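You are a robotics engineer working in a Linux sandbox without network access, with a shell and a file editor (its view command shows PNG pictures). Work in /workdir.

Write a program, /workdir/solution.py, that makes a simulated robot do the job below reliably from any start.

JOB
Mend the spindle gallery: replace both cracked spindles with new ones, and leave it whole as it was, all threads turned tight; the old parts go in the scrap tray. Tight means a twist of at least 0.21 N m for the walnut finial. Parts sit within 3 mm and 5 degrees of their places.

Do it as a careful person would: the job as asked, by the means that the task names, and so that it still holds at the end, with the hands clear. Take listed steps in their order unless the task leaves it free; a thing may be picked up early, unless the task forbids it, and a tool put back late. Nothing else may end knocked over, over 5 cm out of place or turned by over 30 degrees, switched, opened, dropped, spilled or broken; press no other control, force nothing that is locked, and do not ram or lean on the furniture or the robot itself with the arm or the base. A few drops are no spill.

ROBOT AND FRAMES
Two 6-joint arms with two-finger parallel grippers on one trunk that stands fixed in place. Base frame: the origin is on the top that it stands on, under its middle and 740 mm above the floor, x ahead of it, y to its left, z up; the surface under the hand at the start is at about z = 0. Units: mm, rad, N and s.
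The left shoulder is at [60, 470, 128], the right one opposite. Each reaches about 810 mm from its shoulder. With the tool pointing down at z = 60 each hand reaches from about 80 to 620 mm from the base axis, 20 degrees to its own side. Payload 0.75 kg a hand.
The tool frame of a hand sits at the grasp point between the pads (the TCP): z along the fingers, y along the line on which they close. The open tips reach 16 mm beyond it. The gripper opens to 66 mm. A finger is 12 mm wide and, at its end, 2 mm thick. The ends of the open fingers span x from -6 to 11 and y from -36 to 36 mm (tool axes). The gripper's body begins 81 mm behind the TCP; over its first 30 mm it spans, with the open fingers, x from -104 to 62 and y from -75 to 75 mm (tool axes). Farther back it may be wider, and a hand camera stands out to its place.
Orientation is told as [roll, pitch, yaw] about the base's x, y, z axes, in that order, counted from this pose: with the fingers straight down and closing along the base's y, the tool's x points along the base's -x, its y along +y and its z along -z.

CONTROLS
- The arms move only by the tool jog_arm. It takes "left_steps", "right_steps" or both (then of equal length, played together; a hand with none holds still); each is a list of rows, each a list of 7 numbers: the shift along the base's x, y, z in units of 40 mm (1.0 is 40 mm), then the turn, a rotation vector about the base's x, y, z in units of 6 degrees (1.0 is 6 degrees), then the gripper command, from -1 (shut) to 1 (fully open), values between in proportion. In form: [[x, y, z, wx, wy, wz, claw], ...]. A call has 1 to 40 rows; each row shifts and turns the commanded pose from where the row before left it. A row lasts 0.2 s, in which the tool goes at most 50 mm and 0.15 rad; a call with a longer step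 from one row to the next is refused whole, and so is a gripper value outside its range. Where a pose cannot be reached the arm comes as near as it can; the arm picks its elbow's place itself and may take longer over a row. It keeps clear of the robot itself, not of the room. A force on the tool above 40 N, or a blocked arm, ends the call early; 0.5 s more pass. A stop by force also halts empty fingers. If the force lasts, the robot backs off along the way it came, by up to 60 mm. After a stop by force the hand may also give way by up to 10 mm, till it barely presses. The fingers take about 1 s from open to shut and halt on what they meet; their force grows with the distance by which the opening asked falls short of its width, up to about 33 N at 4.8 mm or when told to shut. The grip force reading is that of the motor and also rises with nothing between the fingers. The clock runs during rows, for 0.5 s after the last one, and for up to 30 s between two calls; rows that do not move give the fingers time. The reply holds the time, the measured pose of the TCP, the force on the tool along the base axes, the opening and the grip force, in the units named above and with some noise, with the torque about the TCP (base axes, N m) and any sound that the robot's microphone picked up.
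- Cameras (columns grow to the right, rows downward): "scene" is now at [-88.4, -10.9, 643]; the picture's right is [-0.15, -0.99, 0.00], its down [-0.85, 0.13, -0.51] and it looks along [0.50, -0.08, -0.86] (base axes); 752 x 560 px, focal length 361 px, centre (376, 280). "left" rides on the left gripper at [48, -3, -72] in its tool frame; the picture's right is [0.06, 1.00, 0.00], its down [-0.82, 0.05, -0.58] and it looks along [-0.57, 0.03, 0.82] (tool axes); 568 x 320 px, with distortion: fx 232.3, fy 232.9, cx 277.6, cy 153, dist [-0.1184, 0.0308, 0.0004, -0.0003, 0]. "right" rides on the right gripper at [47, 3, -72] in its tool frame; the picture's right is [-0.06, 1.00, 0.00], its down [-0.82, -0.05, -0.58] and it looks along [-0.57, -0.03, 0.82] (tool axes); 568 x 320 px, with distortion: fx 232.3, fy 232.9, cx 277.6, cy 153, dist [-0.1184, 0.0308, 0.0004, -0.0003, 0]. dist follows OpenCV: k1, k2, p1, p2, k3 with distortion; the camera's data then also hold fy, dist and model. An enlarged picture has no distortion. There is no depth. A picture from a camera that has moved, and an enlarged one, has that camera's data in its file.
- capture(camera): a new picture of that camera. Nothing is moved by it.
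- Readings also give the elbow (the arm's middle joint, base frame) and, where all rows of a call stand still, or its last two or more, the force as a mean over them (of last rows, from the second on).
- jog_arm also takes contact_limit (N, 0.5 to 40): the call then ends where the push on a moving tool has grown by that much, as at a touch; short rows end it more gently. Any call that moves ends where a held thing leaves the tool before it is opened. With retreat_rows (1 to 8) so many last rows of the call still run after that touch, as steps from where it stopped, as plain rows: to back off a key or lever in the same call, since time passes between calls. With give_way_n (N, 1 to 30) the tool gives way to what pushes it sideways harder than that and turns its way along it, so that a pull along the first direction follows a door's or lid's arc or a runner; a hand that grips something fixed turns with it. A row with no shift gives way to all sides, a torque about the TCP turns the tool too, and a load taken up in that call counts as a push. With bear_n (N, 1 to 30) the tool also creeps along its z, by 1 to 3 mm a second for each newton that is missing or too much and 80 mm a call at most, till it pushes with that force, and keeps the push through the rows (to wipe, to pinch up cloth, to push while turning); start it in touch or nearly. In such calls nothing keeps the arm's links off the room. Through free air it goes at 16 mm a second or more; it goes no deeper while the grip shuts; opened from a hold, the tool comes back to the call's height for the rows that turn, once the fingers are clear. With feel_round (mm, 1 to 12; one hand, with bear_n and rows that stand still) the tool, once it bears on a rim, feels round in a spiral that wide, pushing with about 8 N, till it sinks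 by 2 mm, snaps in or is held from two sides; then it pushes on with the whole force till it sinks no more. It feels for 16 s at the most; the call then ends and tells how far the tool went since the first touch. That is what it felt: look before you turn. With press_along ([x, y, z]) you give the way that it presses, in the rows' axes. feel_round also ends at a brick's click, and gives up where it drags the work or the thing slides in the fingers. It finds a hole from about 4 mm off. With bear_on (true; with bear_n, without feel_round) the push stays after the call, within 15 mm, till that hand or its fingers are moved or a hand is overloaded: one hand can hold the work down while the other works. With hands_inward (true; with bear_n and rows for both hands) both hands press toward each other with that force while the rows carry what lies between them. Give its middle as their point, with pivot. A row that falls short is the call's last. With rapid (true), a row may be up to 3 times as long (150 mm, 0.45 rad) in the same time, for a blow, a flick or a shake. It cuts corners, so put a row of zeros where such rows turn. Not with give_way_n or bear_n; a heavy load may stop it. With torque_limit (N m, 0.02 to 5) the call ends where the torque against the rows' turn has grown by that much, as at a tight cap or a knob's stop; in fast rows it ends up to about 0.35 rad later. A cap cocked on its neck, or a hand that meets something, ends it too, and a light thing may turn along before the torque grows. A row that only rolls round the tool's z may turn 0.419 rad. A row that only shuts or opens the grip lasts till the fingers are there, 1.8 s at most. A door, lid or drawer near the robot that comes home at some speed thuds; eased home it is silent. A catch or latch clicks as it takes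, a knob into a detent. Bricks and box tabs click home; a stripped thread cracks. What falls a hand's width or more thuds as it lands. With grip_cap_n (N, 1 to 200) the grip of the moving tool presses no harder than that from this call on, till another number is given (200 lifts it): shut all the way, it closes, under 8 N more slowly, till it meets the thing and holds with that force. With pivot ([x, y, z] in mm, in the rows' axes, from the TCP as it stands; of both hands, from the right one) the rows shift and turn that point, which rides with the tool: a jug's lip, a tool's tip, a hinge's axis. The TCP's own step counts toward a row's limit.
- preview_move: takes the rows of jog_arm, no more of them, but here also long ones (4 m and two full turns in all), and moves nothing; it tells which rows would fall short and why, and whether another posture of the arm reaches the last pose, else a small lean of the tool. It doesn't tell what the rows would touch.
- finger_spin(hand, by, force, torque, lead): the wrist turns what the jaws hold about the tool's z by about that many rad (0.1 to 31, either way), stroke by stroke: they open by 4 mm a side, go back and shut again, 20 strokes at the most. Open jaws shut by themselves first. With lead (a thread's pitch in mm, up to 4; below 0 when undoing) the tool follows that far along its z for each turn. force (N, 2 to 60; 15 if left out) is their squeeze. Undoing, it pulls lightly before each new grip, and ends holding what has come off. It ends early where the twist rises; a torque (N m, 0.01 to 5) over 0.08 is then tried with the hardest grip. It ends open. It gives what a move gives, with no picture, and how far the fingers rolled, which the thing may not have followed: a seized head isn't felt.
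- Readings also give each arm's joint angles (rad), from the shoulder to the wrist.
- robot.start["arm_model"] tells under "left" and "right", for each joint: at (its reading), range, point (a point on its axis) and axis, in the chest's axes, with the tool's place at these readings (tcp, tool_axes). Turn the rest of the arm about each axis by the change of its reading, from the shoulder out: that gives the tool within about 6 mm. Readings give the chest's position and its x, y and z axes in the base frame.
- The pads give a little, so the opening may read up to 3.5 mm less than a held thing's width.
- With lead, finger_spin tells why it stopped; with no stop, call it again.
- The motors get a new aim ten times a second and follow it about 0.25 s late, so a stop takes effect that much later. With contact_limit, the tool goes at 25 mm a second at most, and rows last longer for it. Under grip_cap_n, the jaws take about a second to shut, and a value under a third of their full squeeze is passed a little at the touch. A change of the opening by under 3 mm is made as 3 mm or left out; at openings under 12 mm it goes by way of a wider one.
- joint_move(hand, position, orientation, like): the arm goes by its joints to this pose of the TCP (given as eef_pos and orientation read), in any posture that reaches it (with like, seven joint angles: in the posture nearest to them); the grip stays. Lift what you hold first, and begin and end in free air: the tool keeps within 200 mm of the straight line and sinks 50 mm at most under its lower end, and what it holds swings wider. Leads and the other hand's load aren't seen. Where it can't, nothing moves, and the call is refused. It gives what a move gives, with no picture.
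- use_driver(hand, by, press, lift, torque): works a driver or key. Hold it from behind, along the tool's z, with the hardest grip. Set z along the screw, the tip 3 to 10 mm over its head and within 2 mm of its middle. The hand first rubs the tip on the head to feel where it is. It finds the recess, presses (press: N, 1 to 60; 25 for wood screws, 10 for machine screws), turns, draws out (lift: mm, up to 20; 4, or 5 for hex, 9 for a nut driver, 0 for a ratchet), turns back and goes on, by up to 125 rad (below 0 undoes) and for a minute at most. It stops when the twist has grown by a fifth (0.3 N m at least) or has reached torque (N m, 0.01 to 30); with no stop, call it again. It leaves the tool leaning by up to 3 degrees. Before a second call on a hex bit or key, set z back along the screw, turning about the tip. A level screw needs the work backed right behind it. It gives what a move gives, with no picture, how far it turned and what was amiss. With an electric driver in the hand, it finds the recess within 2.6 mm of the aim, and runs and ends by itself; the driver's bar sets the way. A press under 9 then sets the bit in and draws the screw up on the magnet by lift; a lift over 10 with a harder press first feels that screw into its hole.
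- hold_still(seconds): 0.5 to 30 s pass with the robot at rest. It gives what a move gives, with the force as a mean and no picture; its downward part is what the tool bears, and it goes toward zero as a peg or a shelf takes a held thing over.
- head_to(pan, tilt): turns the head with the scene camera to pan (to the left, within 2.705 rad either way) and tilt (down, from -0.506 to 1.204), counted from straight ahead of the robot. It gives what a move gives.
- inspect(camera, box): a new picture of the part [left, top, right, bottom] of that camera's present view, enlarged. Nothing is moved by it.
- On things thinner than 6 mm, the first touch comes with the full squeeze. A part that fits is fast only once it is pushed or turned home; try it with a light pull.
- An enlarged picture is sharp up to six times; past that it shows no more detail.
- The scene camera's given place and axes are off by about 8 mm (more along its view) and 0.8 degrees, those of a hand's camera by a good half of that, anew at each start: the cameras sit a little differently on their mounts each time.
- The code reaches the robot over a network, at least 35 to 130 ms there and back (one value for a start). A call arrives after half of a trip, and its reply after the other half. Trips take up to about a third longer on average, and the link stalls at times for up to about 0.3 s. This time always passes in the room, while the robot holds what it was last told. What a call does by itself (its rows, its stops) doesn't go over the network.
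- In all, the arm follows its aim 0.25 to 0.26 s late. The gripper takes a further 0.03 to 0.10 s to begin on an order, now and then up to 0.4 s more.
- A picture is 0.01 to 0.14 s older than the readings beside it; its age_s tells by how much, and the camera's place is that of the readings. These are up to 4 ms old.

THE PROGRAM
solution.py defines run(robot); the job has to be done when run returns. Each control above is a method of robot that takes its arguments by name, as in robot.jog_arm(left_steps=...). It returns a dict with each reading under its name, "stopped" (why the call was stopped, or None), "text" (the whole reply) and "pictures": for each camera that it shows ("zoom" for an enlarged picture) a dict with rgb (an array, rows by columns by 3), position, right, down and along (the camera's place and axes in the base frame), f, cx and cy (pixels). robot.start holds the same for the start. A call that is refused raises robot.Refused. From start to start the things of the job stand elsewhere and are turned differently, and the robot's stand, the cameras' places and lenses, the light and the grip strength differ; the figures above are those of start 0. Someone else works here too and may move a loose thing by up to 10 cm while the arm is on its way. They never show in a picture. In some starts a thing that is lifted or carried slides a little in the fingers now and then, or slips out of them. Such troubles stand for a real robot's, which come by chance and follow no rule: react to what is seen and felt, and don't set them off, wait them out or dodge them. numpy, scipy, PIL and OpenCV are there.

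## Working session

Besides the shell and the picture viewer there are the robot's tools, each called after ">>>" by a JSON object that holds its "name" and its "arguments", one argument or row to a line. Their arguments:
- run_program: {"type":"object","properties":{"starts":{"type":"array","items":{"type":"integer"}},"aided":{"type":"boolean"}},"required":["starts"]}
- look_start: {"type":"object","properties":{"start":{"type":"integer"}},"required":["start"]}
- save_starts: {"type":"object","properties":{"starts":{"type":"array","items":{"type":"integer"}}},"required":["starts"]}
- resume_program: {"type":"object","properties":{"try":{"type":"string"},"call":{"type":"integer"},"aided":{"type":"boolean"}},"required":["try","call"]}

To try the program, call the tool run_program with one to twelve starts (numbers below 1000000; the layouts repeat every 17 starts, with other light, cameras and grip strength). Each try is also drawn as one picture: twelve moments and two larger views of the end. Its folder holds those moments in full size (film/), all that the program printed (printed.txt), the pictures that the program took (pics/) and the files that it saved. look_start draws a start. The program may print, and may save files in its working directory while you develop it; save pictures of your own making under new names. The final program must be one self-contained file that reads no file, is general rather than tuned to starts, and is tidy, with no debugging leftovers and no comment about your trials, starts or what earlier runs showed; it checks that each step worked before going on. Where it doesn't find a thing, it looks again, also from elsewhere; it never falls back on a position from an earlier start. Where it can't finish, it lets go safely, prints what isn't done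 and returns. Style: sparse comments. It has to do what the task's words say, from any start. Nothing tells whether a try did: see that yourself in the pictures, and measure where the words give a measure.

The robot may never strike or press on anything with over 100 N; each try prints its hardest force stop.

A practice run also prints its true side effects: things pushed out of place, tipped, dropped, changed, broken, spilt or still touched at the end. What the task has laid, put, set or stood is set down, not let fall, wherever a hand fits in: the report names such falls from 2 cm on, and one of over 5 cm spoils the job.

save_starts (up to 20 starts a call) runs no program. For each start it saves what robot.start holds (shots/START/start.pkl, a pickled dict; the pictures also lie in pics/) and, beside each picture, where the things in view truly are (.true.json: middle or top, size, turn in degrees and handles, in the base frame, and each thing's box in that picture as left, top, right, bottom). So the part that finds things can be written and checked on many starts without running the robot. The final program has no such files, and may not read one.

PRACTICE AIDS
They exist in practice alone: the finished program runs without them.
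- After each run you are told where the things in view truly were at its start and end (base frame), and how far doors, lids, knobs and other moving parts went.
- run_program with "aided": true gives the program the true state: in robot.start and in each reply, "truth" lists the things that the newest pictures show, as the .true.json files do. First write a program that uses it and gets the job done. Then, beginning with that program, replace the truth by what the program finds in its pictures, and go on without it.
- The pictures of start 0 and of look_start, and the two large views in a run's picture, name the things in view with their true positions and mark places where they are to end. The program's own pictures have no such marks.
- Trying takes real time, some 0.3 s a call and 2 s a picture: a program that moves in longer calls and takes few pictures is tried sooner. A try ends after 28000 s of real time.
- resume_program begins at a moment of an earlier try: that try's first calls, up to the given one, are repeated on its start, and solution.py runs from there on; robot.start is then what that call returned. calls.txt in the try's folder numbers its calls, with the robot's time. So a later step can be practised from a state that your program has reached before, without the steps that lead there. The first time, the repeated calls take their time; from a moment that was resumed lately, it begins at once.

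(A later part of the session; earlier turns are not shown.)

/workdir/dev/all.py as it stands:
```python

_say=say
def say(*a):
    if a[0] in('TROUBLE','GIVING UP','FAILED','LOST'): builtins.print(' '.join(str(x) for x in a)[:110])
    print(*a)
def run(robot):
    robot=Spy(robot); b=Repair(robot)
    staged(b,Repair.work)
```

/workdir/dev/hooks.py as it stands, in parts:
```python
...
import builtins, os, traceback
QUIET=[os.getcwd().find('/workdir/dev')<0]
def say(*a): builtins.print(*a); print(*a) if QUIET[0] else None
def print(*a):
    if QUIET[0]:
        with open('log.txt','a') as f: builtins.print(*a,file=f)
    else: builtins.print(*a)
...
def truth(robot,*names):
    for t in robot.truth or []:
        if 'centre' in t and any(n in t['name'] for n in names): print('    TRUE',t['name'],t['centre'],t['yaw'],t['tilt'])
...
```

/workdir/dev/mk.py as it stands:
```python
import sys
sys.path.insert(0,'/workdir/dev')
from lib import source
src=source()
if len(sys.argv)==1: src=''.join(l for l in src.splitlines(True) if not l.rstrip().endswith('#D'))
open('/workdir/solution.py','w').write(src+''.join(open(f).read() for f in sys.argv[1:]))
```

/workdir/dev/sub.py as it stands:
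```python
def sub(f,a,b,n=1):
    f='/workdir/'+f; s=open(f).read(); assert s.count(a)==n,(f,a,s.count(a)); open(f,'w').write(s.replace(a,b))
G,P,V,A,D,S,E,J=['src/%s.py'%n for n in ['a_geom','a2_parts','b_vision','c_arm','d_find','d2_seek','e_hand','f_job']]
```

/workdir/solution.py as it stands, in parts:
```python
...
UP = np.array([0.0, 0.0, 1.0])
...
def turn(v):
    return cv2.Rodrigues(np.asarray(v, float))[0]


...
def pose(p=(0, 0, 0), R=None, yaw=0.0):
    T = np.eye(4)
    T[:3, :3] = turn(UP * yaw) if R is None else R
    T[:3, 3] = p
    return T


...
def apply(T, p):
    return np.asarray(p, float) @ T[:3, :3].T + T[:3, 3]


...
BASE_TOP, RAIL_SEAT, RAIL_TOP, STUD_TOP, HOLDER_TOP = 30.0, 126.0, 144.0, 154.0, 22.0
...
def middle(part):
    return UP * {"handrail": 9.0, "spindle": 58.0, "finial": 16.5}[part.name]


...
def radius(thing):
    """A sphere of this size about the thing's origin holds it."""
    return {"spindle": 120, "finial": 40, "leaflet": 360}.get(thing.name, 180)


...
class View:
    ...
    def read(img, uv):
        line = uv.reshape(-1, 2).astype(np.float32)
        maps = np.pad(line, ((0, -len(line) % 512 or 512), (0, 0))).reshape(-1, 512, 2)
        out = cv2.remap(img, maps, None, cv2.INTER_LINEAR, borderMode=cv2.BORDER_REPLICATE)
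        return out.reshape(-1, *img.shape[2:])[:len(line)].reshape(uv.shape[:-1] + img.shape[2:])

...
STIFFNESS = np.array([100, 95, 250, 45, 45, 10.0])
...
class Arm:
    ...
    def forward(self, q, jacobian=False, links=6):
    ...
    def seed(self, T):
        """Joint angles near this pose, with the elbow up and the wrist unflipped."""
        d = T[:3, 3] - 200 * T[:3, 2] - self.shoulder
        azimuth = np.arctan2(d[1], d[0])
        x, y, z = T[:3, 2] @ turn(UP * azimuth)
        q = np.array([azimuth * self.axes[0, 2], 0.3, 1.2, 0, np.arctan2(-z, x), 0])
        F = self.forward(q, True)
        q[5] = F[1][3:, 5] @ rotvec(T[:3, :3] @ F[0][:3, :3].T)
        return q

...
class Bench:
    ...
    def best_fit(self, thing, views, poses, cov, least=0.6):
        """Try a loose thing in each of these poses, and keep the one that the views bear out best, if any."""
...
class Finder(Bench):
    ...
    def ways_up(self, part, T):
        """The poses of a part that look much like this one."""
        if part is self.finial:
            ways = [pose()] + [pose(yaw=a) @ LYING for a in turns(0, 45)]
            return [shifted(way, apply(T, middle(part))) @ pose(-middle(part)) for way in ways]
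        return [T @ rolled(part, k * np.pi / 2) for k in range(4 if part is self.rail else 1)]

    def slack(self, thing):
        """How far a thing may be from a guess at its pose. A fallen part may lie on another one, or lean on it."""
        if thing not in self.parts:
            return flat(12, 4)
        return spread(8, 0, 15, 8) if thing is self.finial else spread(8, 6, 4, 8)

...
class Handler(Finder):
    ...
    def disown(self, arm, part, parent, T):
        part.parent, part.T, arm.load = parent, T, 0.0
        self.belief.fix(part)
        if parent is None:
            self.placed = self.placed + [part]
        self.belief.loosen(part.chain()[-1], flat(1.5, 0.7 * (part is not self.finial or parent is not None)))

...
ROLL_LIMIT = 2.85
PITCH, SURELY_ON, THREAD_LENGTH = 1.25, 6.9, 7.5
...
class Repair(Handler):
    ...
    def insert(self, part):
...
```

```bash
cd /workdir && sed -n 1640,1990p solution.py
```

```text
        spot = part.world @ inv(down)
        self.let_go(arm, part, 54, None, pose(spot[:3, 3] * [1, 1, 0], yaw=yaw_of(spot)) @ rest)
        self.belief.loosen(arm.hand, np.diag([0, 0.006, 0.006, 0, 0, 0]) ** 2)
        self.lift(arm, 45)
        if arm is user and tilt_of(down) < 3 * DEG:
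            return self.find(arm, part)
        self.strays = self.strays + [part]
        if not self.examine(part):
            raise Trouble(f"the {part.name} has not stayed where it was put")


# ---------------------------------------------------------------- the job

FINIAL_GRIP, RAIL_GRIP, COLLAR_GRIP = 22.5, 20.0, 104.0
LEANS = [a * DEG for a in (0, 10, 20, 30, -10)]
ROLL_LIMIT = 2.85
PITCH, SURELY_ON, THREAD_LENGTH = 1.25, 6.9, 7.5
TIGHT = 0.37  # N m as the motors read it, friction included
MOST_STEPS, MOST_TROUBLES = 90, 8


class Repair(Handler):
    def __init__(self, robot):
        super().__init__(robot)
        self.cracked, self.spares, self.stud_arm = [], [], self.left
        self.home = np.eye(4)
        self.in_doubt, self.tight, self.done = True, False, False
        for arm in self.arms:
            self.find_fingers(arm, robot.start["pictures"][arm.side])

    # ------------------------------------------------------------ what is where

    def back_off(self, arm):
        """Take the hand up and out of the way, with what it still holds."""
        for part in self.held(arm):
            if arm.width < 3:
                part.attach(None)
                self.belief.fix(part)
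                arm.load = 0.0
        if self.held(arm):
            self.unthread(arm)
        elif arm.claw == -1:
            arm.press(0)
            arm.grip(arm.width + 20)
        if not self.held(arm) and self.clearance(arm, arm.q) < 20:
            arm.move(arm.hand.T @ pose(-UP * 45), step=5.0, learn=False)
        if arm.hand.at[2] < 250:
            self.lift(arm, 270 - arm.hand.at[2])

    def take_stock(self):
        """Clear the hands away and see afresh where everything is."""
        arms = sorted(self.arms, key=lambda a: len(self.held(a)))
        for arm in arms:
            self.back_off(arm)
        self.park(*arms)
        self.overview()
        before = self.base.T
        for thing in [self.base, self.holder, self.tray, self.leaflet] + [p for p in self.parts if p.parent is None]:
            found = self.locate(thing)
            if not found and thing in self.cracked:  # the gallery can be mended without it
                self.parts.remove(thing)
            elif not found and thing is not self.leaflet:
                raise Trouble(f"the {thing.name} is nowhere to be seen")
            if thing is self.base and np.linalg.norm(thing.at - before[:3, 3]) > 25:
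                self.home = thing.T @ inv(before) @ self.home
        for part in self.strays:
            self.settle_stray(part)
        for arm in self.arms:
            for part in self.held(arm):
                self.check_hold(arm, part, 5, 12)
        self.in_doubt = False

    def settle_stray(self, part):
        """A part that has come to rest in its right place needs no picking up."""
        at = apply(inv(self.base.world), part.at) - UP * RAIL_TOP
        inside = apply(inv(self.tray.world), apply(part.world, surface(part)))
        if part is self.finial and np.linalg.norm(at - UP * 6) < 6:
            part.attach(self.base, self.base.world @ pose(UP * (RAIL_TOP + at[2])))
            self.belief.reset(part, spread(0, 0, 0, 1.5))
            self.forget(part)
        elif part in self.cracked and (np.abs(inside.mean(0)) < [60, 90, 30]).all() and inside[:, 2].max() < 45:
            part.attach(self.tray)
            self.belief.reset(part, flat(3, 2))
            self.forget(part)

    def gallery_box(self):
        return apply(self.base.world, grid((-160, 160), (-50, 50), (0, 180)))

    def survey(self):
        """Measure the gallery, and find the two new spindles in their holder."""
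        self.fit([self.view(around=self.gallery_box())], self.group(self.base))
        spares = [Node("spindle", pose((x, y, HOLDER_TOP - TENON)), SPINDLE, self.holder) for x, y in HOLDER_SLOTS]
        for view in self.views_of(apply(self.holder.world, grid((-100, 100), (-50, 50), (0, 130)))):
            self.fit([view], [self.holder])
            shares = {}
            for spare in spares:
                outline = Outline(view, [spare])
                offset, clear = outline.search(view.project(outline.placed(outline.P)), 2.0)
                shares[spare] = ((np.abs(offset) < 2.0) & (clear > 0.25)).sum() / max(40, len(offset))
            best = sorted(spares, key=shares.get)[-2:]
            if shares[best[0]] > 0.55:
                break
        else:
            raise Trouble("there are no two new spindles to be seen")
        self.spares, self.parts = best, self.parts + best
        self.fit([view], self.group(self.holder))
        arm = min(self.arms, key=lambda a: self.upright_reach(a, self.base.at))
        self.stud_arm = self.other(arm)
        if self.hover(self.gallery_box(), 250, arms=[arm]):
            self.look(arm, self.base)

    def find_cracked(self):
        """The two spindles that are greyer than the others."""
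        for view in self.views_of(self.gallery_box()):
            self.fit([view], self.group(self.base))
            warmth = {}
            for spindle in self.spindles.values():
                P = apply(spindle.world, grid((-3, 0, 3), (-3, 0, 3), np.arange(30, 112, 6.0)))
                uv = view.project(P)
                seen = view.sees(uv) & ~hidden(P, view.camera.at, [t for t in self.group(self.base) if t is not spindle])
                if seen.sum() > 10:
                    r, _, b = view.read(view.smooth, uv[seen]).T + 4
                    warmth[spindle] = np.median(np.log(r / b))
            order = sorted(warmth, key=warmth.get)
            if len(order) > 3 and np.argmax(np.diff([warmth[s] for s in order])) == 1:
                self.cracked = order[:2]
                for spindle in self.cracked:
                    spindle.colour = "weathered"
                return
        raise Trouble("the cracked spindles cannot be told from the sound ones")

    def check_result(self):
        for view in self.views_of(self.gallery_box()):
            fit = self.fit([view], self.group(self.base))
            if fit and all(fit.agrees(part) for part in self.group(self.base)):
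                self.done = True
                return self.park(*self.arms)
        raise Trouble("the gallery does not look whole")

    # ------------------------------------------------------------ the gallery

    def upright_reach(self, arm, p):
        """By how many mm the arm can work upright over the place p."""
        out = (p - arm.shoulder)[..., :2]
        reach = np.linalg.norm(out, axis=-1)
        inward = np.arccos(out[..., 0] / reach) - arm.error[0]
        return np.minimum(np.minimum(533 - reach, reach - 230), (INWARD_LIMIT - 0.015 - inward) * reach)

    def spare_reach(self, arm, shift=0.0):
        """By how many mm the work on a gallery shifted that way is within reach, with this arm at the stud."""
        slots = [x for x in SLOTS if self.spindles[x] in self.cracked and not self.swapped()]
        return np.min([self.upright_reach(arm, self.base.at + shift)] +
                      [self.upright_reach(self.left, self.slot(x) + shift) + 110 for x in slots], axis=0)

    def carry_gallery(self, arm, shift, swing=0.0):
        """Take the whole gallery by its finial, or else its stud, and set it down a little further on."""
        base = self.base
        top, size = (UP * (RAIL_TOP + FINIAL_GRIP), 33) if self.finial.parent is base else (UP * (STUD_TOP + 8), 8)

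        def grasp(yaw, lean):
            return grasp_at(base.at + top, yaw, lean, 8 * np.sin(lean))

        options = ((yaw, lean * DEG) for lean in (0, 8, 16, 24, 32) for yaw in turns(arm.azimuth(base.at))
                   if arm.spare(shifted(grasp(yaw + swing, lean * DEG), shift + UP * 25)) > 8)
        option = self.choose(arm, options, grasp, size + 22, [self.finial, base], 25, 1.5)
        self.reach_for(arm, base, lambda: grasp(*option), size + 22)
        self.shut_on(arm, base, size)
        start = arm.hand.T
        end = shifted(about(base.at, UP * swing) @ start, shift)
        try:
            arm.load = WEIGHT[base.name]
            arm.move(shifted(start, UP * 10), step=2.0, learn=False)
            arm.move(shifted(end, UP * 10), step=4.0, learn=False)
            arm.move(end, step=1.5, learn=False)
        finally:
            arm.load = 0.0
            moved = arm.hand.T @ inv(start) @ shifted(base.T, top)
            base.T = pose(moved[:3, 3] * [1, 1, 0], yaw=yaw_of(moved))
            self.belief.loosen(base, flat(4, 3))
        arm.move(shifted(end, -UP * 2), step=1.5, learn=False)
        arm.grip(size + 25)
        self.lift(arm, 45)
        self.find(arm, base)

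    def free_shifts(self, shifts, swing=0.0):
        """Those of these shifts that take the gallery past everything else."""
        room = room_map([t for t in self.placed if t is not self.base], 3)
        outline = np.vstack([grid(np.linspace(-150, 150, 16), (-22, 22), [0.0]), grid((-126, -98, 98, 126), (-48, 48), [0.0])])
        gaps = [on_map(room, apply(self.base.world @ pose(yaw=k * swing), outline) + k * shifts[:, None]).min(1)
                for k in (0, 0.25, 0.5, 0.75, 1)]
        return shifts[np.min(gaps, axis=0) >= np.minimum(20, gaps[0] - 2)]

    def bring_within_reach(self):
        shifts = self.free_shifts(grid(np.arange(-160, 161, 5.0), np.arange(-160, 161, 5.0), [0.0]))
        arms = self.arms if self.finial.parent is self.base else [self.stud_arm]
        ways = [(shift, arm) for arm in arms for shift in shifts[self.spare_reach(arm, shifts) > 25]]
        if not ways:
            raise Trouble("the gallery cannot be brought within reach")
        shift, self.stud_arm = min(ways, key=lambda way: np.linalg.norm(way[0]))
        if shift.any():
            self.carry_gallery(self.stud_arm, shift)

    def way_home(self):
        return self.home[:3, 3] - self.base.at, wrap(yaw_of(self.home) - yaw_of(self.base.T))

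    def put_back(self):
        shift, swing = self.way_home()
        shifts = self.free_shifts(shift * np.linspace(0.85, 0.25, 7)[:, None], swing)
        if not len(shifts):
            raise Trouble("the gallery's way back is not free")
        self.carry_gallery(self.stud_arm, shifts[0], swing)

    # ------------------------------------------------------------ the finial

    def finial_grasp(self, arm, twist, offset=0.0):
        T = tool_pose(self.finial.at + UP * FINIAL_GRIP, arm.azimuth(self.finial.at))
        q = arm.solve(T)
        if q is None:
            raise OutOfReach("the finial is out of reach")
        return T @ pose(yaw=twist - arm.spin * q[5]) @ pose([-offset, 0, 0])

    def finial_height(self):
        return apply(inv(self.base.world), self.finial.at)[2] - RAIL_TOP

    def regrip(self, arm, twist, offset=0.0):
        """Take the finial on its stud afresh, with the wrist at this angle."""
        if np.linalg.norm(arm.hand.at - self.finial.at - UP * FINIAL_GRIP) > 12:
            self.reach_for(arm, self.finial, lambda: self.finial_grasp(arm, 0.0, offset), 55)
        elif arm.claw == -1:
            arm.press(0)
            arm.grip(52)
        if abs(twist - arm.twist) > 0.05:
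            arm.roll(twist - arm.twist, 0.4)
        self.belief.loosen(self.finial, spread(0, 0, 0, 0.1))
        self.belief.loosen(self.base, flat(1.0, 1.0))
        self.settle(arm, self.finial, lambda: self.finial_grasp(arm, twist, offset), 0.8)
        self.shut_on(arm, self.finial, 33)

    def stroke(self, arm, angle, step, torque, force=3.5):
        """Turn the finial on its stud, bearing down so that the gallery stays put."""
        arm.press(force)
        before = arm.twist
        stopped = arm.roll(angle, step, torque_limit=torque)
        self.finial.T = shifted(self.finial.T, UP * PITCH * (before - arm.twist) / (2 * np.pi))
        return stopped

    def comes_off(self, arm):
        """Pull a little, and see whether the finial leaves the gallery behind."""
        finial, base = self.finial, self.base
        arm.press(0)
        self.belief.loosen(finial, spread(0, 0, 0, 0.5))
        self.belief.loosen(base, flat(1.0, 1.0))
        self.find(arm, base)
        before, start, saved = self.finial_height(), arm.hand.T, self.belief.save()
        self.own(arm, finial)
        self.lift(arm, 8)
        rise = arm.hand.at[2] - start[2, 3]
        base.T = shifted(base.T, UP * rise / 2)
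        self.belief.loosen(base, spread(1, 0.5, 1, 4))
        self.belief.loosen(finial, spread(0, 0, 0, 2))
        seen = self.look(arm, base)
        if seen and self.finial_height() > before + 3 and base.at[2] < 2:
            base.T = pose(base.at * [1, 1, 0], yaw=yaw_of(base.T))
            self.belief.reset(base, flat(1.5, 0.5))
            return True
        arm.load = 0.0
        arm.move(shifted(start, -UP * 4), step=2.0, learn=False)
        self.belief.restore(saved)
        return False

    def unscrew(self):
        arm = self.stud_arm
        self.regrip(arm, 0.0, PAD_MIDDLE)
        self.stroke(arm, -1.0, 0.05, 0.6, 5)
        for _ in range(16):
            self.regrip(arm, ROLL_LIMIT)
            height = self.finial_height()
            last = height > SURELY_ON - 0.3
            angle = ROLL_LIMIT + arm.twist
            self.stroke(arm, -(angle if last else min(angle, (SURELY_ON - height) / PITCH * 2 * np.pi)), 0.3, 0.2)
            if last and self.comes_off(arm):
                return self.lift(arm, 20)
        raise Trouble("the finial does not come off")

    def set_finial_aside(self, arm):
        """Stand it on the bench, leaving room for the handrail."""
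        rail, user, reserved = self.rail, self.stud_arm, []
        if rail.parent is self.base and not self.swapped():
            reserved = [Node(rail.name, self.spot_for(user, rail, inv(grasp_at(UP * RAIL_GRIP, 0.0)), user), RAIL)]
        self.put_aside(arm, self.finial, user, reserved)

    def lower_in(self, arm, part, seat, over, top, watch, depth=5.0, then=None):
        """Lower a held part past the height at which it meets its seat. over(h) holds it h above the seat."""
        lead = np.zeros(3)

        def offset():
            return part.at - apply(self.base.world, seat)

        for attempt in range(8):
            for _ in range(3):
                arm.home(shifted(over(top + 2.5), lead), 0.45)
                watch()
                if np.hypot(*(offset() - lead)[:2]) < 0.6 and abs(offset()[2] - top - 2.5) < 1.5:
                    break
            arm.move(shifted(over(top - depth), lead), step=1.2, learn=False)
            if then:
                then(attempt)
            self.belief.loosen(part, in_fingers(part, 0.5, 0.7, 0.2))
            watch()
            miss = offset() * [1, 1, 0]
            if offset()[2] < top - 1.8:
                return
            lead = lead - 0.6 * miss if np.linalg.norm(miss - lead) > 1 else 1.3 * heading(2.4 * attempt)
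            self.unthread(arm)
            arm.move(shifted(arm.hand.T, UP * 4), step=2.0, learn=False)
        self.misfit = part
        raise Trouble(f"the {part.name} does not go in")

    def unthread(self, arm):
        """Turn back a held finial that may have caught the thread."""
        stud = apply(self.base.world, UP * STUD_TOP)
        if self.finial in self.held(arm) and np.linalg.norm(self.finial.at - stud) < 8 and arm.twist > 0:
            arm.press(0)
            if arm.roll(-ROLL_LIMIT - arm.twist, 0.08, torque_limit=0.14):  # at the thread's start it takes the gallery along
                self.belief.loosen(self.base, flat(1, 8))
                self.lift(arm, 8)
                arm.roll(-ROLL_LIMIT - arm.twist, 0.2, torque_limit=0.14)

    def start_thread(self, arm):
        part = self.finial

        def over(height):
            p = apply(self.base.world, UP * (RAIL_TOP + height))
            q = arm.solve(upright_at(part.T, p, arm.azimuth(p)))
            if q is None:
                raise OutOfReach("the stud is out of reach")
            return upright_at(part.T, p, arm.azimuth(p) + ROLL_LIMIT + arm.spin * q[5])

        def first_turn(attempt):
            arm.press(min(4.0 + 2 * attempt, 9))
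            arm.roll(ROLL_LIMIT - arm.twist, 0.2, torque_limit=0.2)

        self.park(self.other(arm))
        self.travel(arm, self.above(arm, over(10) @ pose([-30, 0, 0]), 40))
        self.belief.loosen(part, in_fingers(part, 1.5, 2))
        self.find(arm, self.base)
        if not self.well_held(part):
            return
        arm.move(self.above(arm, over(10), 15), over(16))
        self.lower_in(arm, part, UP * RAIL_TOP, over, STUD_TOP - RAIL_TOP, lambda: self.find(arm, self.base), 5, first_turn)
        self.disown(arm, part, self.base, pose(UP * (RAIL_TOP + THREAD_LENGTH - PITCH * (arm.twist + ROLL_LIMIT) / (2 * np.pi))))
```

```bash
cd /workdir && sed -n 1990,2301p solution.py
```

```text
        self.disown(arm, part, self.base, pose(UP * (RAIL_TOP + THREAD_LENGTH - PITCH * (arm.twist + ROLL_LIMIT) / (2 * np.pi))))
        self.belief.loosen(part, spread(0, 0, 0, 0.4))

    def screw_down(self):
        arm = self.stud_arm
        for _ in range(14):
            self.regrip(arm, -ROLL_LIMIT)
            stopped = self.stroke(arm, ROLL_LIMIT - arm.twist, 0.25 if self.finial_height() > 2 else 0.1, 0.13)
            if stopped and self.finial_height() < 1.5 and self.tighten(arm):
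                self.tight = True
                return self.lift(arm, 45)
        raise Trouble("the finial does not come tight")

    def tighten(self, arm):
        """Turn on in small steps till the wrist feels the wanted twist, and open the fingers under that load."""
        self.regrip(arm, 0.0, PAD_MIDDLE)
        arm.press(5)
        for _ in range(40):
            arm.roll(0.04, 0.04)
            if arm.torque[2] > TIGHT:
                arm.grip(60)
                arm.press(0)
                return True
        return False

    # ------------------------------------------------------------ the handrail

    def take_rail(self):
        """Take it by its middle, the way round that spares the wrist at the gallery."""
        arm, rail = self.stud_arm, self.rail
        ends = sorted((0, np.pi), key=lambda a: abs(wrap(yaw_of(self.base.T) + a - arm.azimuth(self.base.at))))
        G, = self.choose(arm, [(grasp_at(UP * RAIL_GRIP, a),) for a in ends], lambda G: rail.world @ G, 55,
                         self.group(rail.chain()[-1]))
        self.take(arm, rail, G, 32)

    def seat_rail(self, arm):
        rail = self.rail

        def over(height, aside=0.0):
            return self.base.world @ pose([0, aside, RAIL_SEAT + height], yaw=end) @ inv(rail.T)

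        def watch():
            self.belief.loosen(self.base, flat(0.5, 0.2))
            self.find(arm, self.base, more=[self.view(around=self.gallery_box())])

        end = np.pi * (abs(wrap(tool_yaw(self.base.world @ inv(rail.T)) - arm.azimuth(self.base.at))) > 2.7)
        self.park(self.other(arm))
        self.travel(arm, self.above(arm, over(30, 60 * np.sign(apply(inv(self.base.world), arm.shoulder)[1])), 20))
        self.belief.loosen(rail, in_fingers(rail, 2, 1.5, 0.3))
        self.find(arm, self.base)
        if not self.well_held(rail):
            return
        arm.move(self.above(arm, over(30), 12), over(33))
        for top in (STUD_TOP - RAIL_SEAT, TENON):
            self.lower_in(arm, rail, UP * RAIL_SEAT, over, top, watch, 6)
        self.push_home(arm, rail, pose(UP * RAIL_SEAT, yaw=end), over, watch)

    def push_home(self, arm, part, seat, over, watch):
        """Bring a part that has entered its seat all the way down, see that it is, and let go."""
        for force in (4, 8, 14):
            arm.move(over(-2), step=1.5, learn=False)
            arm.press(force)
            self.belief.loosen(part, in_fingers(part, 0.7, 0.7))
            watch()
            off = inv(self.base.world @ seat) @ part.world
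            if off[2, 3] < 2.2 and tilt_of(off) < (1.2 if part is self.rail else 4) * DEG:
                self.let_go(arm, part, OPENING[part.name], self.base, seat)
                return self.lift(arm, 45)
        self.misfit = part
        raise Trouble(f"the {part.name} does not go all the way down")

    # ------------------------------------------------------------ the spindles

    def slot(self, x):
        return apply(self.base.world, [x, 0, BASE_TOP - TENON])

    def empty_slots(self):
        filled = [p.T[0, 3] for p in self.parts if p.name == "spindle" and p.parent is self.base]
        return [x for x in SLOTS if x not in filled]

    def aslant_first(self, options):
        """Options that begin with a yaw; those go first from which the camera sees past the neighbouring spindles."""
        return sorted(options, key=lambda o: abs(wrap(o[0] - yaw_of(self.base.T), np.pi)) < 28 * DEG)

    def collar_grasp(self, foot, part, leans=LEANS):
        """The yaw and lean with which the left hand holds a spindle that stands there."""
        p = foot + UP * COLLAR_GRIP
        options = self.aslant_first([(yaw, lean) for lean in leans for yaw in turns(self.left.azimuth(p), 10)])
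        return self.choose(self.left, options, lambda *o: grasp_at(p, *o), 36, [part], 30, 8)

    def pull(self, part, leans=LEANS):
        yaw, lean = self.collar_grasp(part.at, part, leans)
        self.take(self.left, part, grasp_at(UP * COLLAR_GRIP, yaw - yaw_of(part.world), lean), 18)

    def take_spare(self):
        """Take a new spindle with a lean that also suits the slot it is meant for."""
        part, leans = next(s for s in self.spares if s.parent is self.holder), list(LEANS)
        while True:
            _, lean = self.collar_grasp(self.slot(self.empty_slots()[0]), part, leans)
            with contextlib.suppress(OutOfReach):
                self.collar_grasp(part.at, part, [lean])
                break
            leans.remove(lean)
        self.pull(part, [lean])

    def scrap(self, part):
        arm, tray = self.right, self.tray

        def lying(across, end, height):
            T = tray.world @ pose([across, 0, 13.5 + height], yaw=end) @ LYING @ pose(-middle(part))
            return min((T @ pose(yaw=a) @ inv(part.T) for a in turns(0, 2)), key=lean_of)

        def free(*option):
            P = apply(lying(*option) @ part.T, surface(part))
            return all(thing.distance(P).min() > 1 for thing in self.group(tray))

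        ends = sorted((-np.pi / 2, np.pi / 2), key=lambda a: abs(wrap(tool_yaw(lying(0, a, 0)) - arm.azimuth(tray.at))))
        places = itertools.product((0, 10, 20), (0, 0.4, -0.4), (-17, 17, -28, 28, 0), ends)
        options = ((x, end + swing, height) for height, swing, x, end in places if free(x, end + swing, height))
        self.park(self.left)
        across, end, height = self.choose(arm, options, lying, 27, [part], 25, 3)
        self.travel(arm, lying(across, end, height + 80))
        self.belief.loosen(part, in_fingers(part, 2, 3))
        self.find(arm, tray)
        arm.home(lying(across, end, height + 16), 1.5)
        self.find(arm, tray)
        arm.move(lying(across, end, height + 2), step=2.0, learn=False)
        self.let_go(arm, part, 27, tray, inv(tray.world) @ part.world)
        self.belief.loosen(part, spread(8, 0, 5, 1.5))
        self.lift(arm, 60)
        if not self.look(arm, part):
            part.attach(None)
            raise Trouble("the spindle is not to be seen in the tray")

    def insert(self, part):
        arm, x = self.left, self.empty_slots()[0]
        self.park(self.right)
        yaw, = self.choose(arm, self.aslant_first([(y,) for y in turns(arm.azimuth(self.slot(x)), 5)]),
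                           lambda y: upright_at(part.T, self.slot(x), y), 36, [part], 30, 8)

        def over(height):
            return upright_at(part.T, self.slot(x) + UP * height, yaw)

        def watch():
            around = apply(part.world, grid((-45, 45), (-45, 45), (0, 20)))
            self.find(arm, self.base, around, [self.view(around=np.vstack([around, around + UP * 70]))])

        self.travel(arm, self.above(arm, over(TENON), 130))
        self.belief.loosen(part, in_fingers(part, 2, 2))
        self.find(arm, self.base)
        arm.move(self.above(arm, over(TENON), 115), self.above(arm, over(TENON), 35))
        watch()
        arm.move(over(TENON + 15), over(TENON + 5))
        seat = pose([x, 0, BASE_TOP - TENON])
        self.lower_in(arm, part, seat[:3, 3], over, TENON, watch, 6)
        self.push_home(arm, part, seat, over, watch)

    # ------------------------------------------------------------ parts that lie or are held the wrong way

    def grasps(self, arm, part):
        """Ways for an arm to hold a part: a rank (0 suits its next use), the tool's pose in its frame, its width."""
        mine = arm is self.stud_arm
        if part is self.finial:
            return [(3 * (not mine) + abs(lean) / 30, tool_pose(middle(part), yaw, lean * DEG) @ pose(-UP * 6), 33)
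                    for lean in (0, 10, -10, 20, -20, 32, -32, 52, -52, 70, -70, 90) for yaw in turns()]
        if part is self.rail:
            faces = zip((0, 4, 8, 4) if mine else (8, 0, 4, 0), range(4), (32, 18, 32, 18))
            return [(rank + abs(abs(x) - (0 if mine else 60)) / 60 + abs(lean) / 30,
                     rolled(part, k * np.pi / 2) @ grasp_at((x, 0, 9), end, lean * DEG, 11), size)
                    for rank, k, size in faces for x in (0, 60, -60, 105, -105) for end in (0, np.pi) for lean in (0, 18, -18, 34)]
        ranks = {54: 2, 101.5: 1} if arm is self.left else {54: 0, 101.5: 1}
        kinds = [(rank + abs(slant) / 20, height, (90 + slant) * DEG * side, 7.5) for height, rank in ranks.items()
                 for slant in (0, 18, -18, 33, -33) for side in ((1, -1) if height > 54 else (1,))]
        if arm is self.left:
            kinds.append((0, COLLAR_GRIP, self.collar_grasp(self.slot(self.empty_slots()[0]), part)[1], 0))
        return [(rank, rolled(part, end) @ grasp_at(UP * height, yaw, lean, short), 18)
                for rank, height, lean, short in kinds for end in (0, np.pi) for yaw in turns()]

    def pick_up(self, part):
        ways, tips = {arm: [] for arm in self.arms}, np.vstack(hand_parts(OPENING[part.name])[:2])
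        for arm in self.arms:
            for rank, G, size in self.grasps(arm, part):
                T = part.world @ G
                sunk = max(0.0, 1 - apply(T, tips)[:, 2].min())
                if lean_of(T) < 42 * DEG and abs(T[2, 1]) < 0.3 and sunk < 4:
                    cost = rank + 0.5 * lean_of(T) + 3 * abs(T[2, 1]) + 0.05 * abs(wrap(tool_yaw(T) - arm.azimuth(part.at)))
                    ways[arm].append((cost, G @ pose(-UP * sunk / np.cos(lean_of(T))), size))
            ways[arm].sort(key=lambda way: way[0])
        for arm in sorted((arm for arm in self.arms if ways[arm]), key=lambda arm: ways[arm][0][0]):
            try:
                _, G, size = self.choose(arm, ways[arm], lambda _, G, size: part.world @ G, OPENING[part.name], [part], 25, 6)
            except OutOfReach:
                continue
            return self.take(arm, part, G, size)
        self.make_room(part)

    def make_room(self, part):
        """Move the gallery away from a part that neither hand can get at."""
        at, base = apply(part.world, middle(part)), self.base
        shifts = self.free_shifts(np.array([size * heading(a) for size in (0, 30, 45, 60) for a in turns()]))
        shifts = shifts[self.upright_reach(self.stud_arm, base.at + shifts) > -30]
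        gaps = base.distance(at - shifts)
        P = apply(part.world, surface(part))
        rides = P[:, 2].min() > 4 and base.distance(P).min() < 25
        if rides or not base.distance(at[None])[0] + 10 < gaps.max(initial=0) < 190:
            raise Trouble(f"neither hand can get at the {part.name}")
        self.carry_gallery(self.stud_arm, shifts[gaps.argmax()])
        self.in_doubt = True

    def pass_on(self, arm, part):
        self.hand_over(arm, part, self.grasps(self.other(arm), part))

    # ------------------------------------------------------------ the order of work

    def swapped(self):
        gone = [s.parent is self.tray or s not in self.parts for s in self.cracked]
        return bool(gone) and all(gone) and not self.empty_slots()

    def well_held(self, part):
        """Whether the finial or the handrail sits straight enough in the fingers to go on the stud."""
        tool, (lean, offset) = inv(part.T), (6, 4) if part is self.finial else (12, 20)
        return lean_of(tool) < lean * DEG and np.hypot(*tool[:2, 3]) < offset

    def step_with(self, arm, part):
        """What is to be done with a part in this hand."""
        if self.badly_held is part:
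            return self.pass_on, arm, part
        from_above, fits = lean_of(inv(part.T)) < 50 * DEG, part is not self.misfit
        due = fits and self.swapped() and arm is self.stud_arm and self.spare_reach(arm) > 0 and self.well_held(part)
        if part is self.finial:
            return (self.start_thread if due and self.rail.parent is self.base else self.set_finial_aside), arm
        if part is self.rail and arm is self.stud_arm and from_above:
            return (self.seat_rail, arm) if due else (self.put_aside, arm, part, arm)
        if part in self.spares and arm is self.left and from_above and fits:
            return self.insert, part
        if part in self.cracked and arm is self.right:
            return self.scrap, part
        return self.pass_on, arm, part

    def next_step(self):
        """What is to be done next, as a method and its arguments."""
        base, rail, finial = self.base, self.rail, self.finial
        if self.in_doubt or not self.spares:
            return (self.take_stock if self.in_doubt else self.survey),
        for arm in self.arms:
            for part in self.held(arm):
                return self.step_with(arm, part)
        if self.strays:
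            return self.pick_up, self.strays[0]
        if self.tight:
            shift, swing = self.way_home()
            return (self.put_back if np.linalg.norm(shift) > 30 or abs(swing) > 15 * DEG else self.check_result),
        if self.spare_reach(self.stud_arm) < (13 if finial.parent is base and not self.cracked else 0):
            return self.bring_within_reach,
        if not self.swapped():
            if finial.parent is base:
                return self.unscrew,
            if rail.parent is base:
                return self.take_rail,
            if not self.cracked:
                return self.find_cracked,
            old = [s for s in self.cracked if s.parent is base]
            return (self.pull, old[0]) if old else (self.take_spare,)
        if rail.parent is not base:
            return self.take_rail,
        return (self.screw_down,) if finial.parent is base else (self.pick_up, finial)

    def undone(self):
        old = sum(s.parent is not self.tray for s in self.cracked) if self.cracked else 2
        points = {f"{old} cracked spindle(s) not in the scrap tray": old,
                  "new spindles not in the gallery": not self.spares or any(s.parent is not self.base for s in self.spares),
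                  "handrail not on the gallery": self.rail.parent is not self.base,
                  "finial not screwed tight": not self.tight,
                  "gallery not seen whole and in its place": not self.done}
        return [point for point, is_open in points.items() if is_open]

    def give_up(self):
        """Put down what the hands hold, and take them away."""
        for arm in self.arms:
                self.back_off(arm)
                for part in self.held(arm):
                    self.put_aside(arm, part, arm)
                for part in self.held(arm):
                    arm.touch_down(arm.hand.at[2])
                    self.let_go(arm, part, OPEN_WIDTH, None, part.world)
                self.back_off(arm)
                self.park(arm)
        print("Not done:", "; ".join(self.undone()))

    def work(self):
        """Go step by step; after any trouble, see afresh how things stand and go on from there."""
        troubles = 0
        for _ in range(MOST_STEPS):
            self.chosen = []
            try:
                step, *arguments = self.next_step()
                step(*arguments)
            except Exception as trouble:
                print("Trouble:", trouble)
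                self.in_doubt, self.shunned, troubles = True, self.shunned + self.chosen, troubles + 1
                if isinstance(trouble, OutOfReach):
                    self.badly_held = next((part for arm in self.arms for part in self.held(arm)), None)
            if self.done or troubles > MOST_TROUBLES:
                break
        if self.undone():
            self.give_up()


def run(robot):
    Repair(robot).work()
```

```bash
cd /workdir && grep -n "found = self.best_fit(part, views" -A3 src/*.py; python3 -m pyflakes solution.py 2>&1 | head; awk 'length>130' solution.py | wc -l; grep -n "#" solution.py | grep -v "# -----"; sed -n 1340,1360p solution.py
```

```text
src/d2_seek.py:153:        found = self.best_fit(part, views, self.ways_up(part, part.T), self.slack(part) / 3)
src/d2_seek.py-154-        say("   examined", part.name, found, apply(part.T, middle(part)), part.T[:3, 2], part.T[:3, 0]); truth(self.robot, part.name)  #D
src/d2_seek.py-155-        return found
src/d2_seek.py-156-
python3.13: No module named pyflakes
4
1134:            for _ in range(2):  # again from the place found, so that a poor guess does not bend the camera's pose
1625:        if part is self.finial and tilt_of(rest) > 1:  # its top toward the arm, so that the next grasp can stand it up
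1657:TIGHT = 0.37  # N m as the motors read it, friction included
1699:            if not found and thing in self.cracked:  # the gallery can be mended without it
1963:            if arm.roll(-ROLL_LIMIT - arm.twist, 0.08, torque_limit=0.14):  # at the thread's start it takes the gallery along
            return round(4 * (hidden(P, C[:3, 3], things) | ~option[0].whole.sees(uv, 25)).mean())

        def elbow_in_front(option):
            q = option[0].solve(tool(*option))
            return q is not None and q[1] > -BACKWARD_LIMIT

        for arm in arms or sorted(self.arms, key=lambda a: np.linalg.norm(a.shoulder - target) + 100 * len(self.held(a))):
            options = [(arm, yaw, lean * DEG) for yaw in turns(arm.azimuth(target) + swing, 30) for lean in (-15, 0, 15)]
            with contextlib.suppress(OutOfReach):
                option = self.choose(arm, filter(elbow_in_front, sorted(options, key=unseen)), tool, OPEN_WIDTH, (), 0, 30)
                self.park(self.other(arm))
                self.travel(arm, tool(*option))
                if not self.held(arm):
                    arm.grip(OPEN_WIDTH)
                return arm
        return None

    def views_of(self, P):
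        """Pictures of some points: from the scene camera, then from a hand on ever new sides."""
        self.park(*self.arms)
        yield self.view(around=P)
```

```bash
cd /workdir && cat > /tmp/unused.py <<'EOF'
import ast,re,collections
src=open('/workdir/solution.py').read()
t=ast.parse(src)
names=collections.Counter()
for n in ast.walk(t):
    if isinstance(n,ast.Name) and isinstance(n.ctx,ast.Load): names[n.id]+=1
    if isinstance(n,ast.Attribute) and isinstance(n.ctx,ast.Load): names[n.attr]+=1
for n in ast.walk(t):
    if isinstance(n,(ast.FunctionDef,ast.ClassDef)) and not names[n.name] and not n.name.startswith('__'): print('unused def',n.name,n.lineno)
    if isinstance(n,ast.Attribute) and isinstance(n.ctx,ast.Store) and not names[n.attr]: print('unused attr',n.attr,n.lineno)
    if isinstance(n,ast.Name) and isinstance(n.ctx,ast.Store) and not names[n.id] and n.id!='_': print('unused name',n.id,n.lineno)
    if isinstance(n,(ast.Import,ast.ImportFrom)):
        for a in n.names:
            if not names[(a.asname or a.name)]: print('unused import',a.name)
for f in ast.walk(t):
    if isinstance(f,ast.FunctionDef):
        used={n.id for n in ast.walk(f) if isinstance(n,ast.Name) and isinstance(n.ctx,ast.Load)}
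        for a in f.args.args:
            if a.arg not in used and a.arg not in('self','_'): print('unused arg',f.name,a.arg,f.lineno)
        for n in ast.walk(f):
            if isinstance(n,ast.Name) and isinstance(n.ctx,ast.Store) and n.id not in used and n.id!='_': print('unused local',f.name,n.id,n.lineno)
EOF
python3 /tmp/unused.py; grep -n "truth\|open(\|pickle\|print(" solution.py
```

```text
unused def run 2300
unused attr surprise 617
unused arg hides eye 207
unused arg edges eye 219
unused arg edges step 219
unused arg edges eye 244
unused local seed y 827
2279:        print("Not done:", "; ".join(self.undone()))
2290:                print("Trouble:", trouble)
```

```bash
cd /workdir && cp -r src src_v7 && cat dev/sub.py && grep -n surprise src/*.py dev/hooks.py dev/all.py | head && awk 'length>128 {print FILENAME": "FNR": "$0}' src/*.py | grep -v "#D"
```

```text
def sub(f,a,b,n=1):
    f='/workdir/'+f; s=open(f).read(); assert s.count(a)==n,(f,a,s.count(a)); open(f,'w').write(s.replace(a,b))
G,P,V,A,D,S,E,J=['src/%s.py'%n for n in ['a_geom','a2_parts','b_vision','c_arm','d_find','d2_seek','e_hand','f_job']]
src/b_vision.py:290:        self.surprise = float(np.linalg.norm(self.z))
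dev/hooks.py:25:    print('  fit',_N[0],[v.camera.chain()[v.camera.name=='zoom'].name[:5]+'z'*(v.camera.name=='zoom') for v in views],' '.join('%s %d/%.2f'%(n[:7],*self.support(*[t for t in things if t.name==n])) for n in names),'z %.1f'%self.surprise)
src/c_arm.py: 156:         return self.forward(q + sag + way * band * self.friction + self.bias + J[:3].T @ (push + UP * self.load) / 1000 / STIFFNESS)
src/d_find.py: 131:                 near = P[:-len(upper)] if thing is self.stand else P[np.linalg.norm(P - thing.at, axis=1) < radius(thing) + min(gap, 60)]
src/d_find.py: 143:             failed = any(np.linalg.norm(T[:3, 3] - S[:3, 3]) < 12 and np.trace(T[:3, :3].T @ S[:3, :3]) > 2.85 for S in self.shunned)
src/f_job.py: 351:         self.disown(arm, part, self.base, pose(UP * (RAIL_TOP + THREAD_LENGTH - PITCH * (arm.twist + ROLL_LIMIT) / (2 * np.pi))))
src/f_job.py: 524:                     for rank, k, size in faces for x in (0, 60, -60, 105, -105) for end in (0, np.pi) for lean in (0, 18, -18, 34)]
```

```bash
cd /workdir && cat > /tmp/e.py <<'EOF'
import sys; sys.path.insert(0,'/workdir/dev')
from sub import *
sub(V,"        self.surprise = float(np.linalg.norm(self.z))\n","        self.surprise = float(np.linalg.norm(self.z))  #D\n")
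sub(S,"""        found = self.best_fit(part, views, self.ways_up(part, part.T), self.slack(part) / 3)
        say("   examined", part.name, found, apply(part.T, middle(part)), part.T[:3, 2], part.T[:3, 0]); truth(self.robot, part.name)  #D
        return found
""","""        return self.best_fit(part, views, self.ways_up(part, part.T), self.slack(part) / 3)
""")
sub(A,"x, y, z = T[:3, 2] @ turn(UP * azimuth)","x, _, z = T[:3, 2] @ turn(UP * azimuth)")
sub(A,"""        return self.forward(q + sag + way * band * self.friction + self.bias + J[:3].T @ (push + UP * self.load) / 1000 / STIFFNESS)
""","""        give = J[:3].T @ (push + UP * self.load) / 1000 / STIFFNESS
        return self.forward(q + sag + way * band * self.friction + self.bias + give)
""")
sub(D,"""                near = P[:-len(upper)] if thing is self.stand else P[np.linalg.norm(P - thing.at, axis=1) < radius(thing) + min(gap, 60)]
""","""                close = np.linalg.norm(P - thing.at, axis=1) < radius(thing) + min(gap, 60)
                near = P[:-len(upper)] if thing is self.stand else P[close]
""")
sub(D,"""            failed = any(np.linalg.norm(T[:3, 3] - S[:3, 3]) < 12 and np.trace(T[:3, :3].T @ S[:3, :3]) > 2.85 for S in self.shunned)
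""","""            failed = any(np.linalg.norm(T[:3, 3] - S[:3, 3]) < 12 and np.trace(T[:3, :3].T @ S[:3, :3]) > 2.85
                         for S in self.shunned)
""")
sub(J,"""        self.disown(arm, part, self.base, pose(UP * (RAIL_TOP + THREAD_LENGTH - PITCH * (arm.twist + ROLL_LIMIT) / (2 * np.pi))))
""","""        height = THREAD_LENGTH - PITCH * (arm.twist + ROLL_LIMIT) / (2 * np.pi)
        self.disown(arm, part, self.base, pose(UP * (RAIL_TOP + height)))
""")
sub(J,"""                    for rank, k, size in faces for x in (0, 60, -60, 105, -105) for end in (0, np.pi) for lean in (0, 18, -18, 34)]
""","""                    for rank, k, size in faces for x in (0, 60, -60, 105, -105)
                    for end in (0, np.pi) for lean in (0, 18, -18, 34)]
""")
EOF
python3 /tmp/e.py && python3 dev/mk.py && python3 /tmp/unused.py && python3 -m py_compile solution.py && python3 dev/mk.py dev/hooks.py dev/all.py && python3 -m py_compile solution.py
```

```text
unused def run 2303
unused arg hides eye 207
unused arg edges eye 219
unused arg edges step 219
unused arg edges eye 244
```

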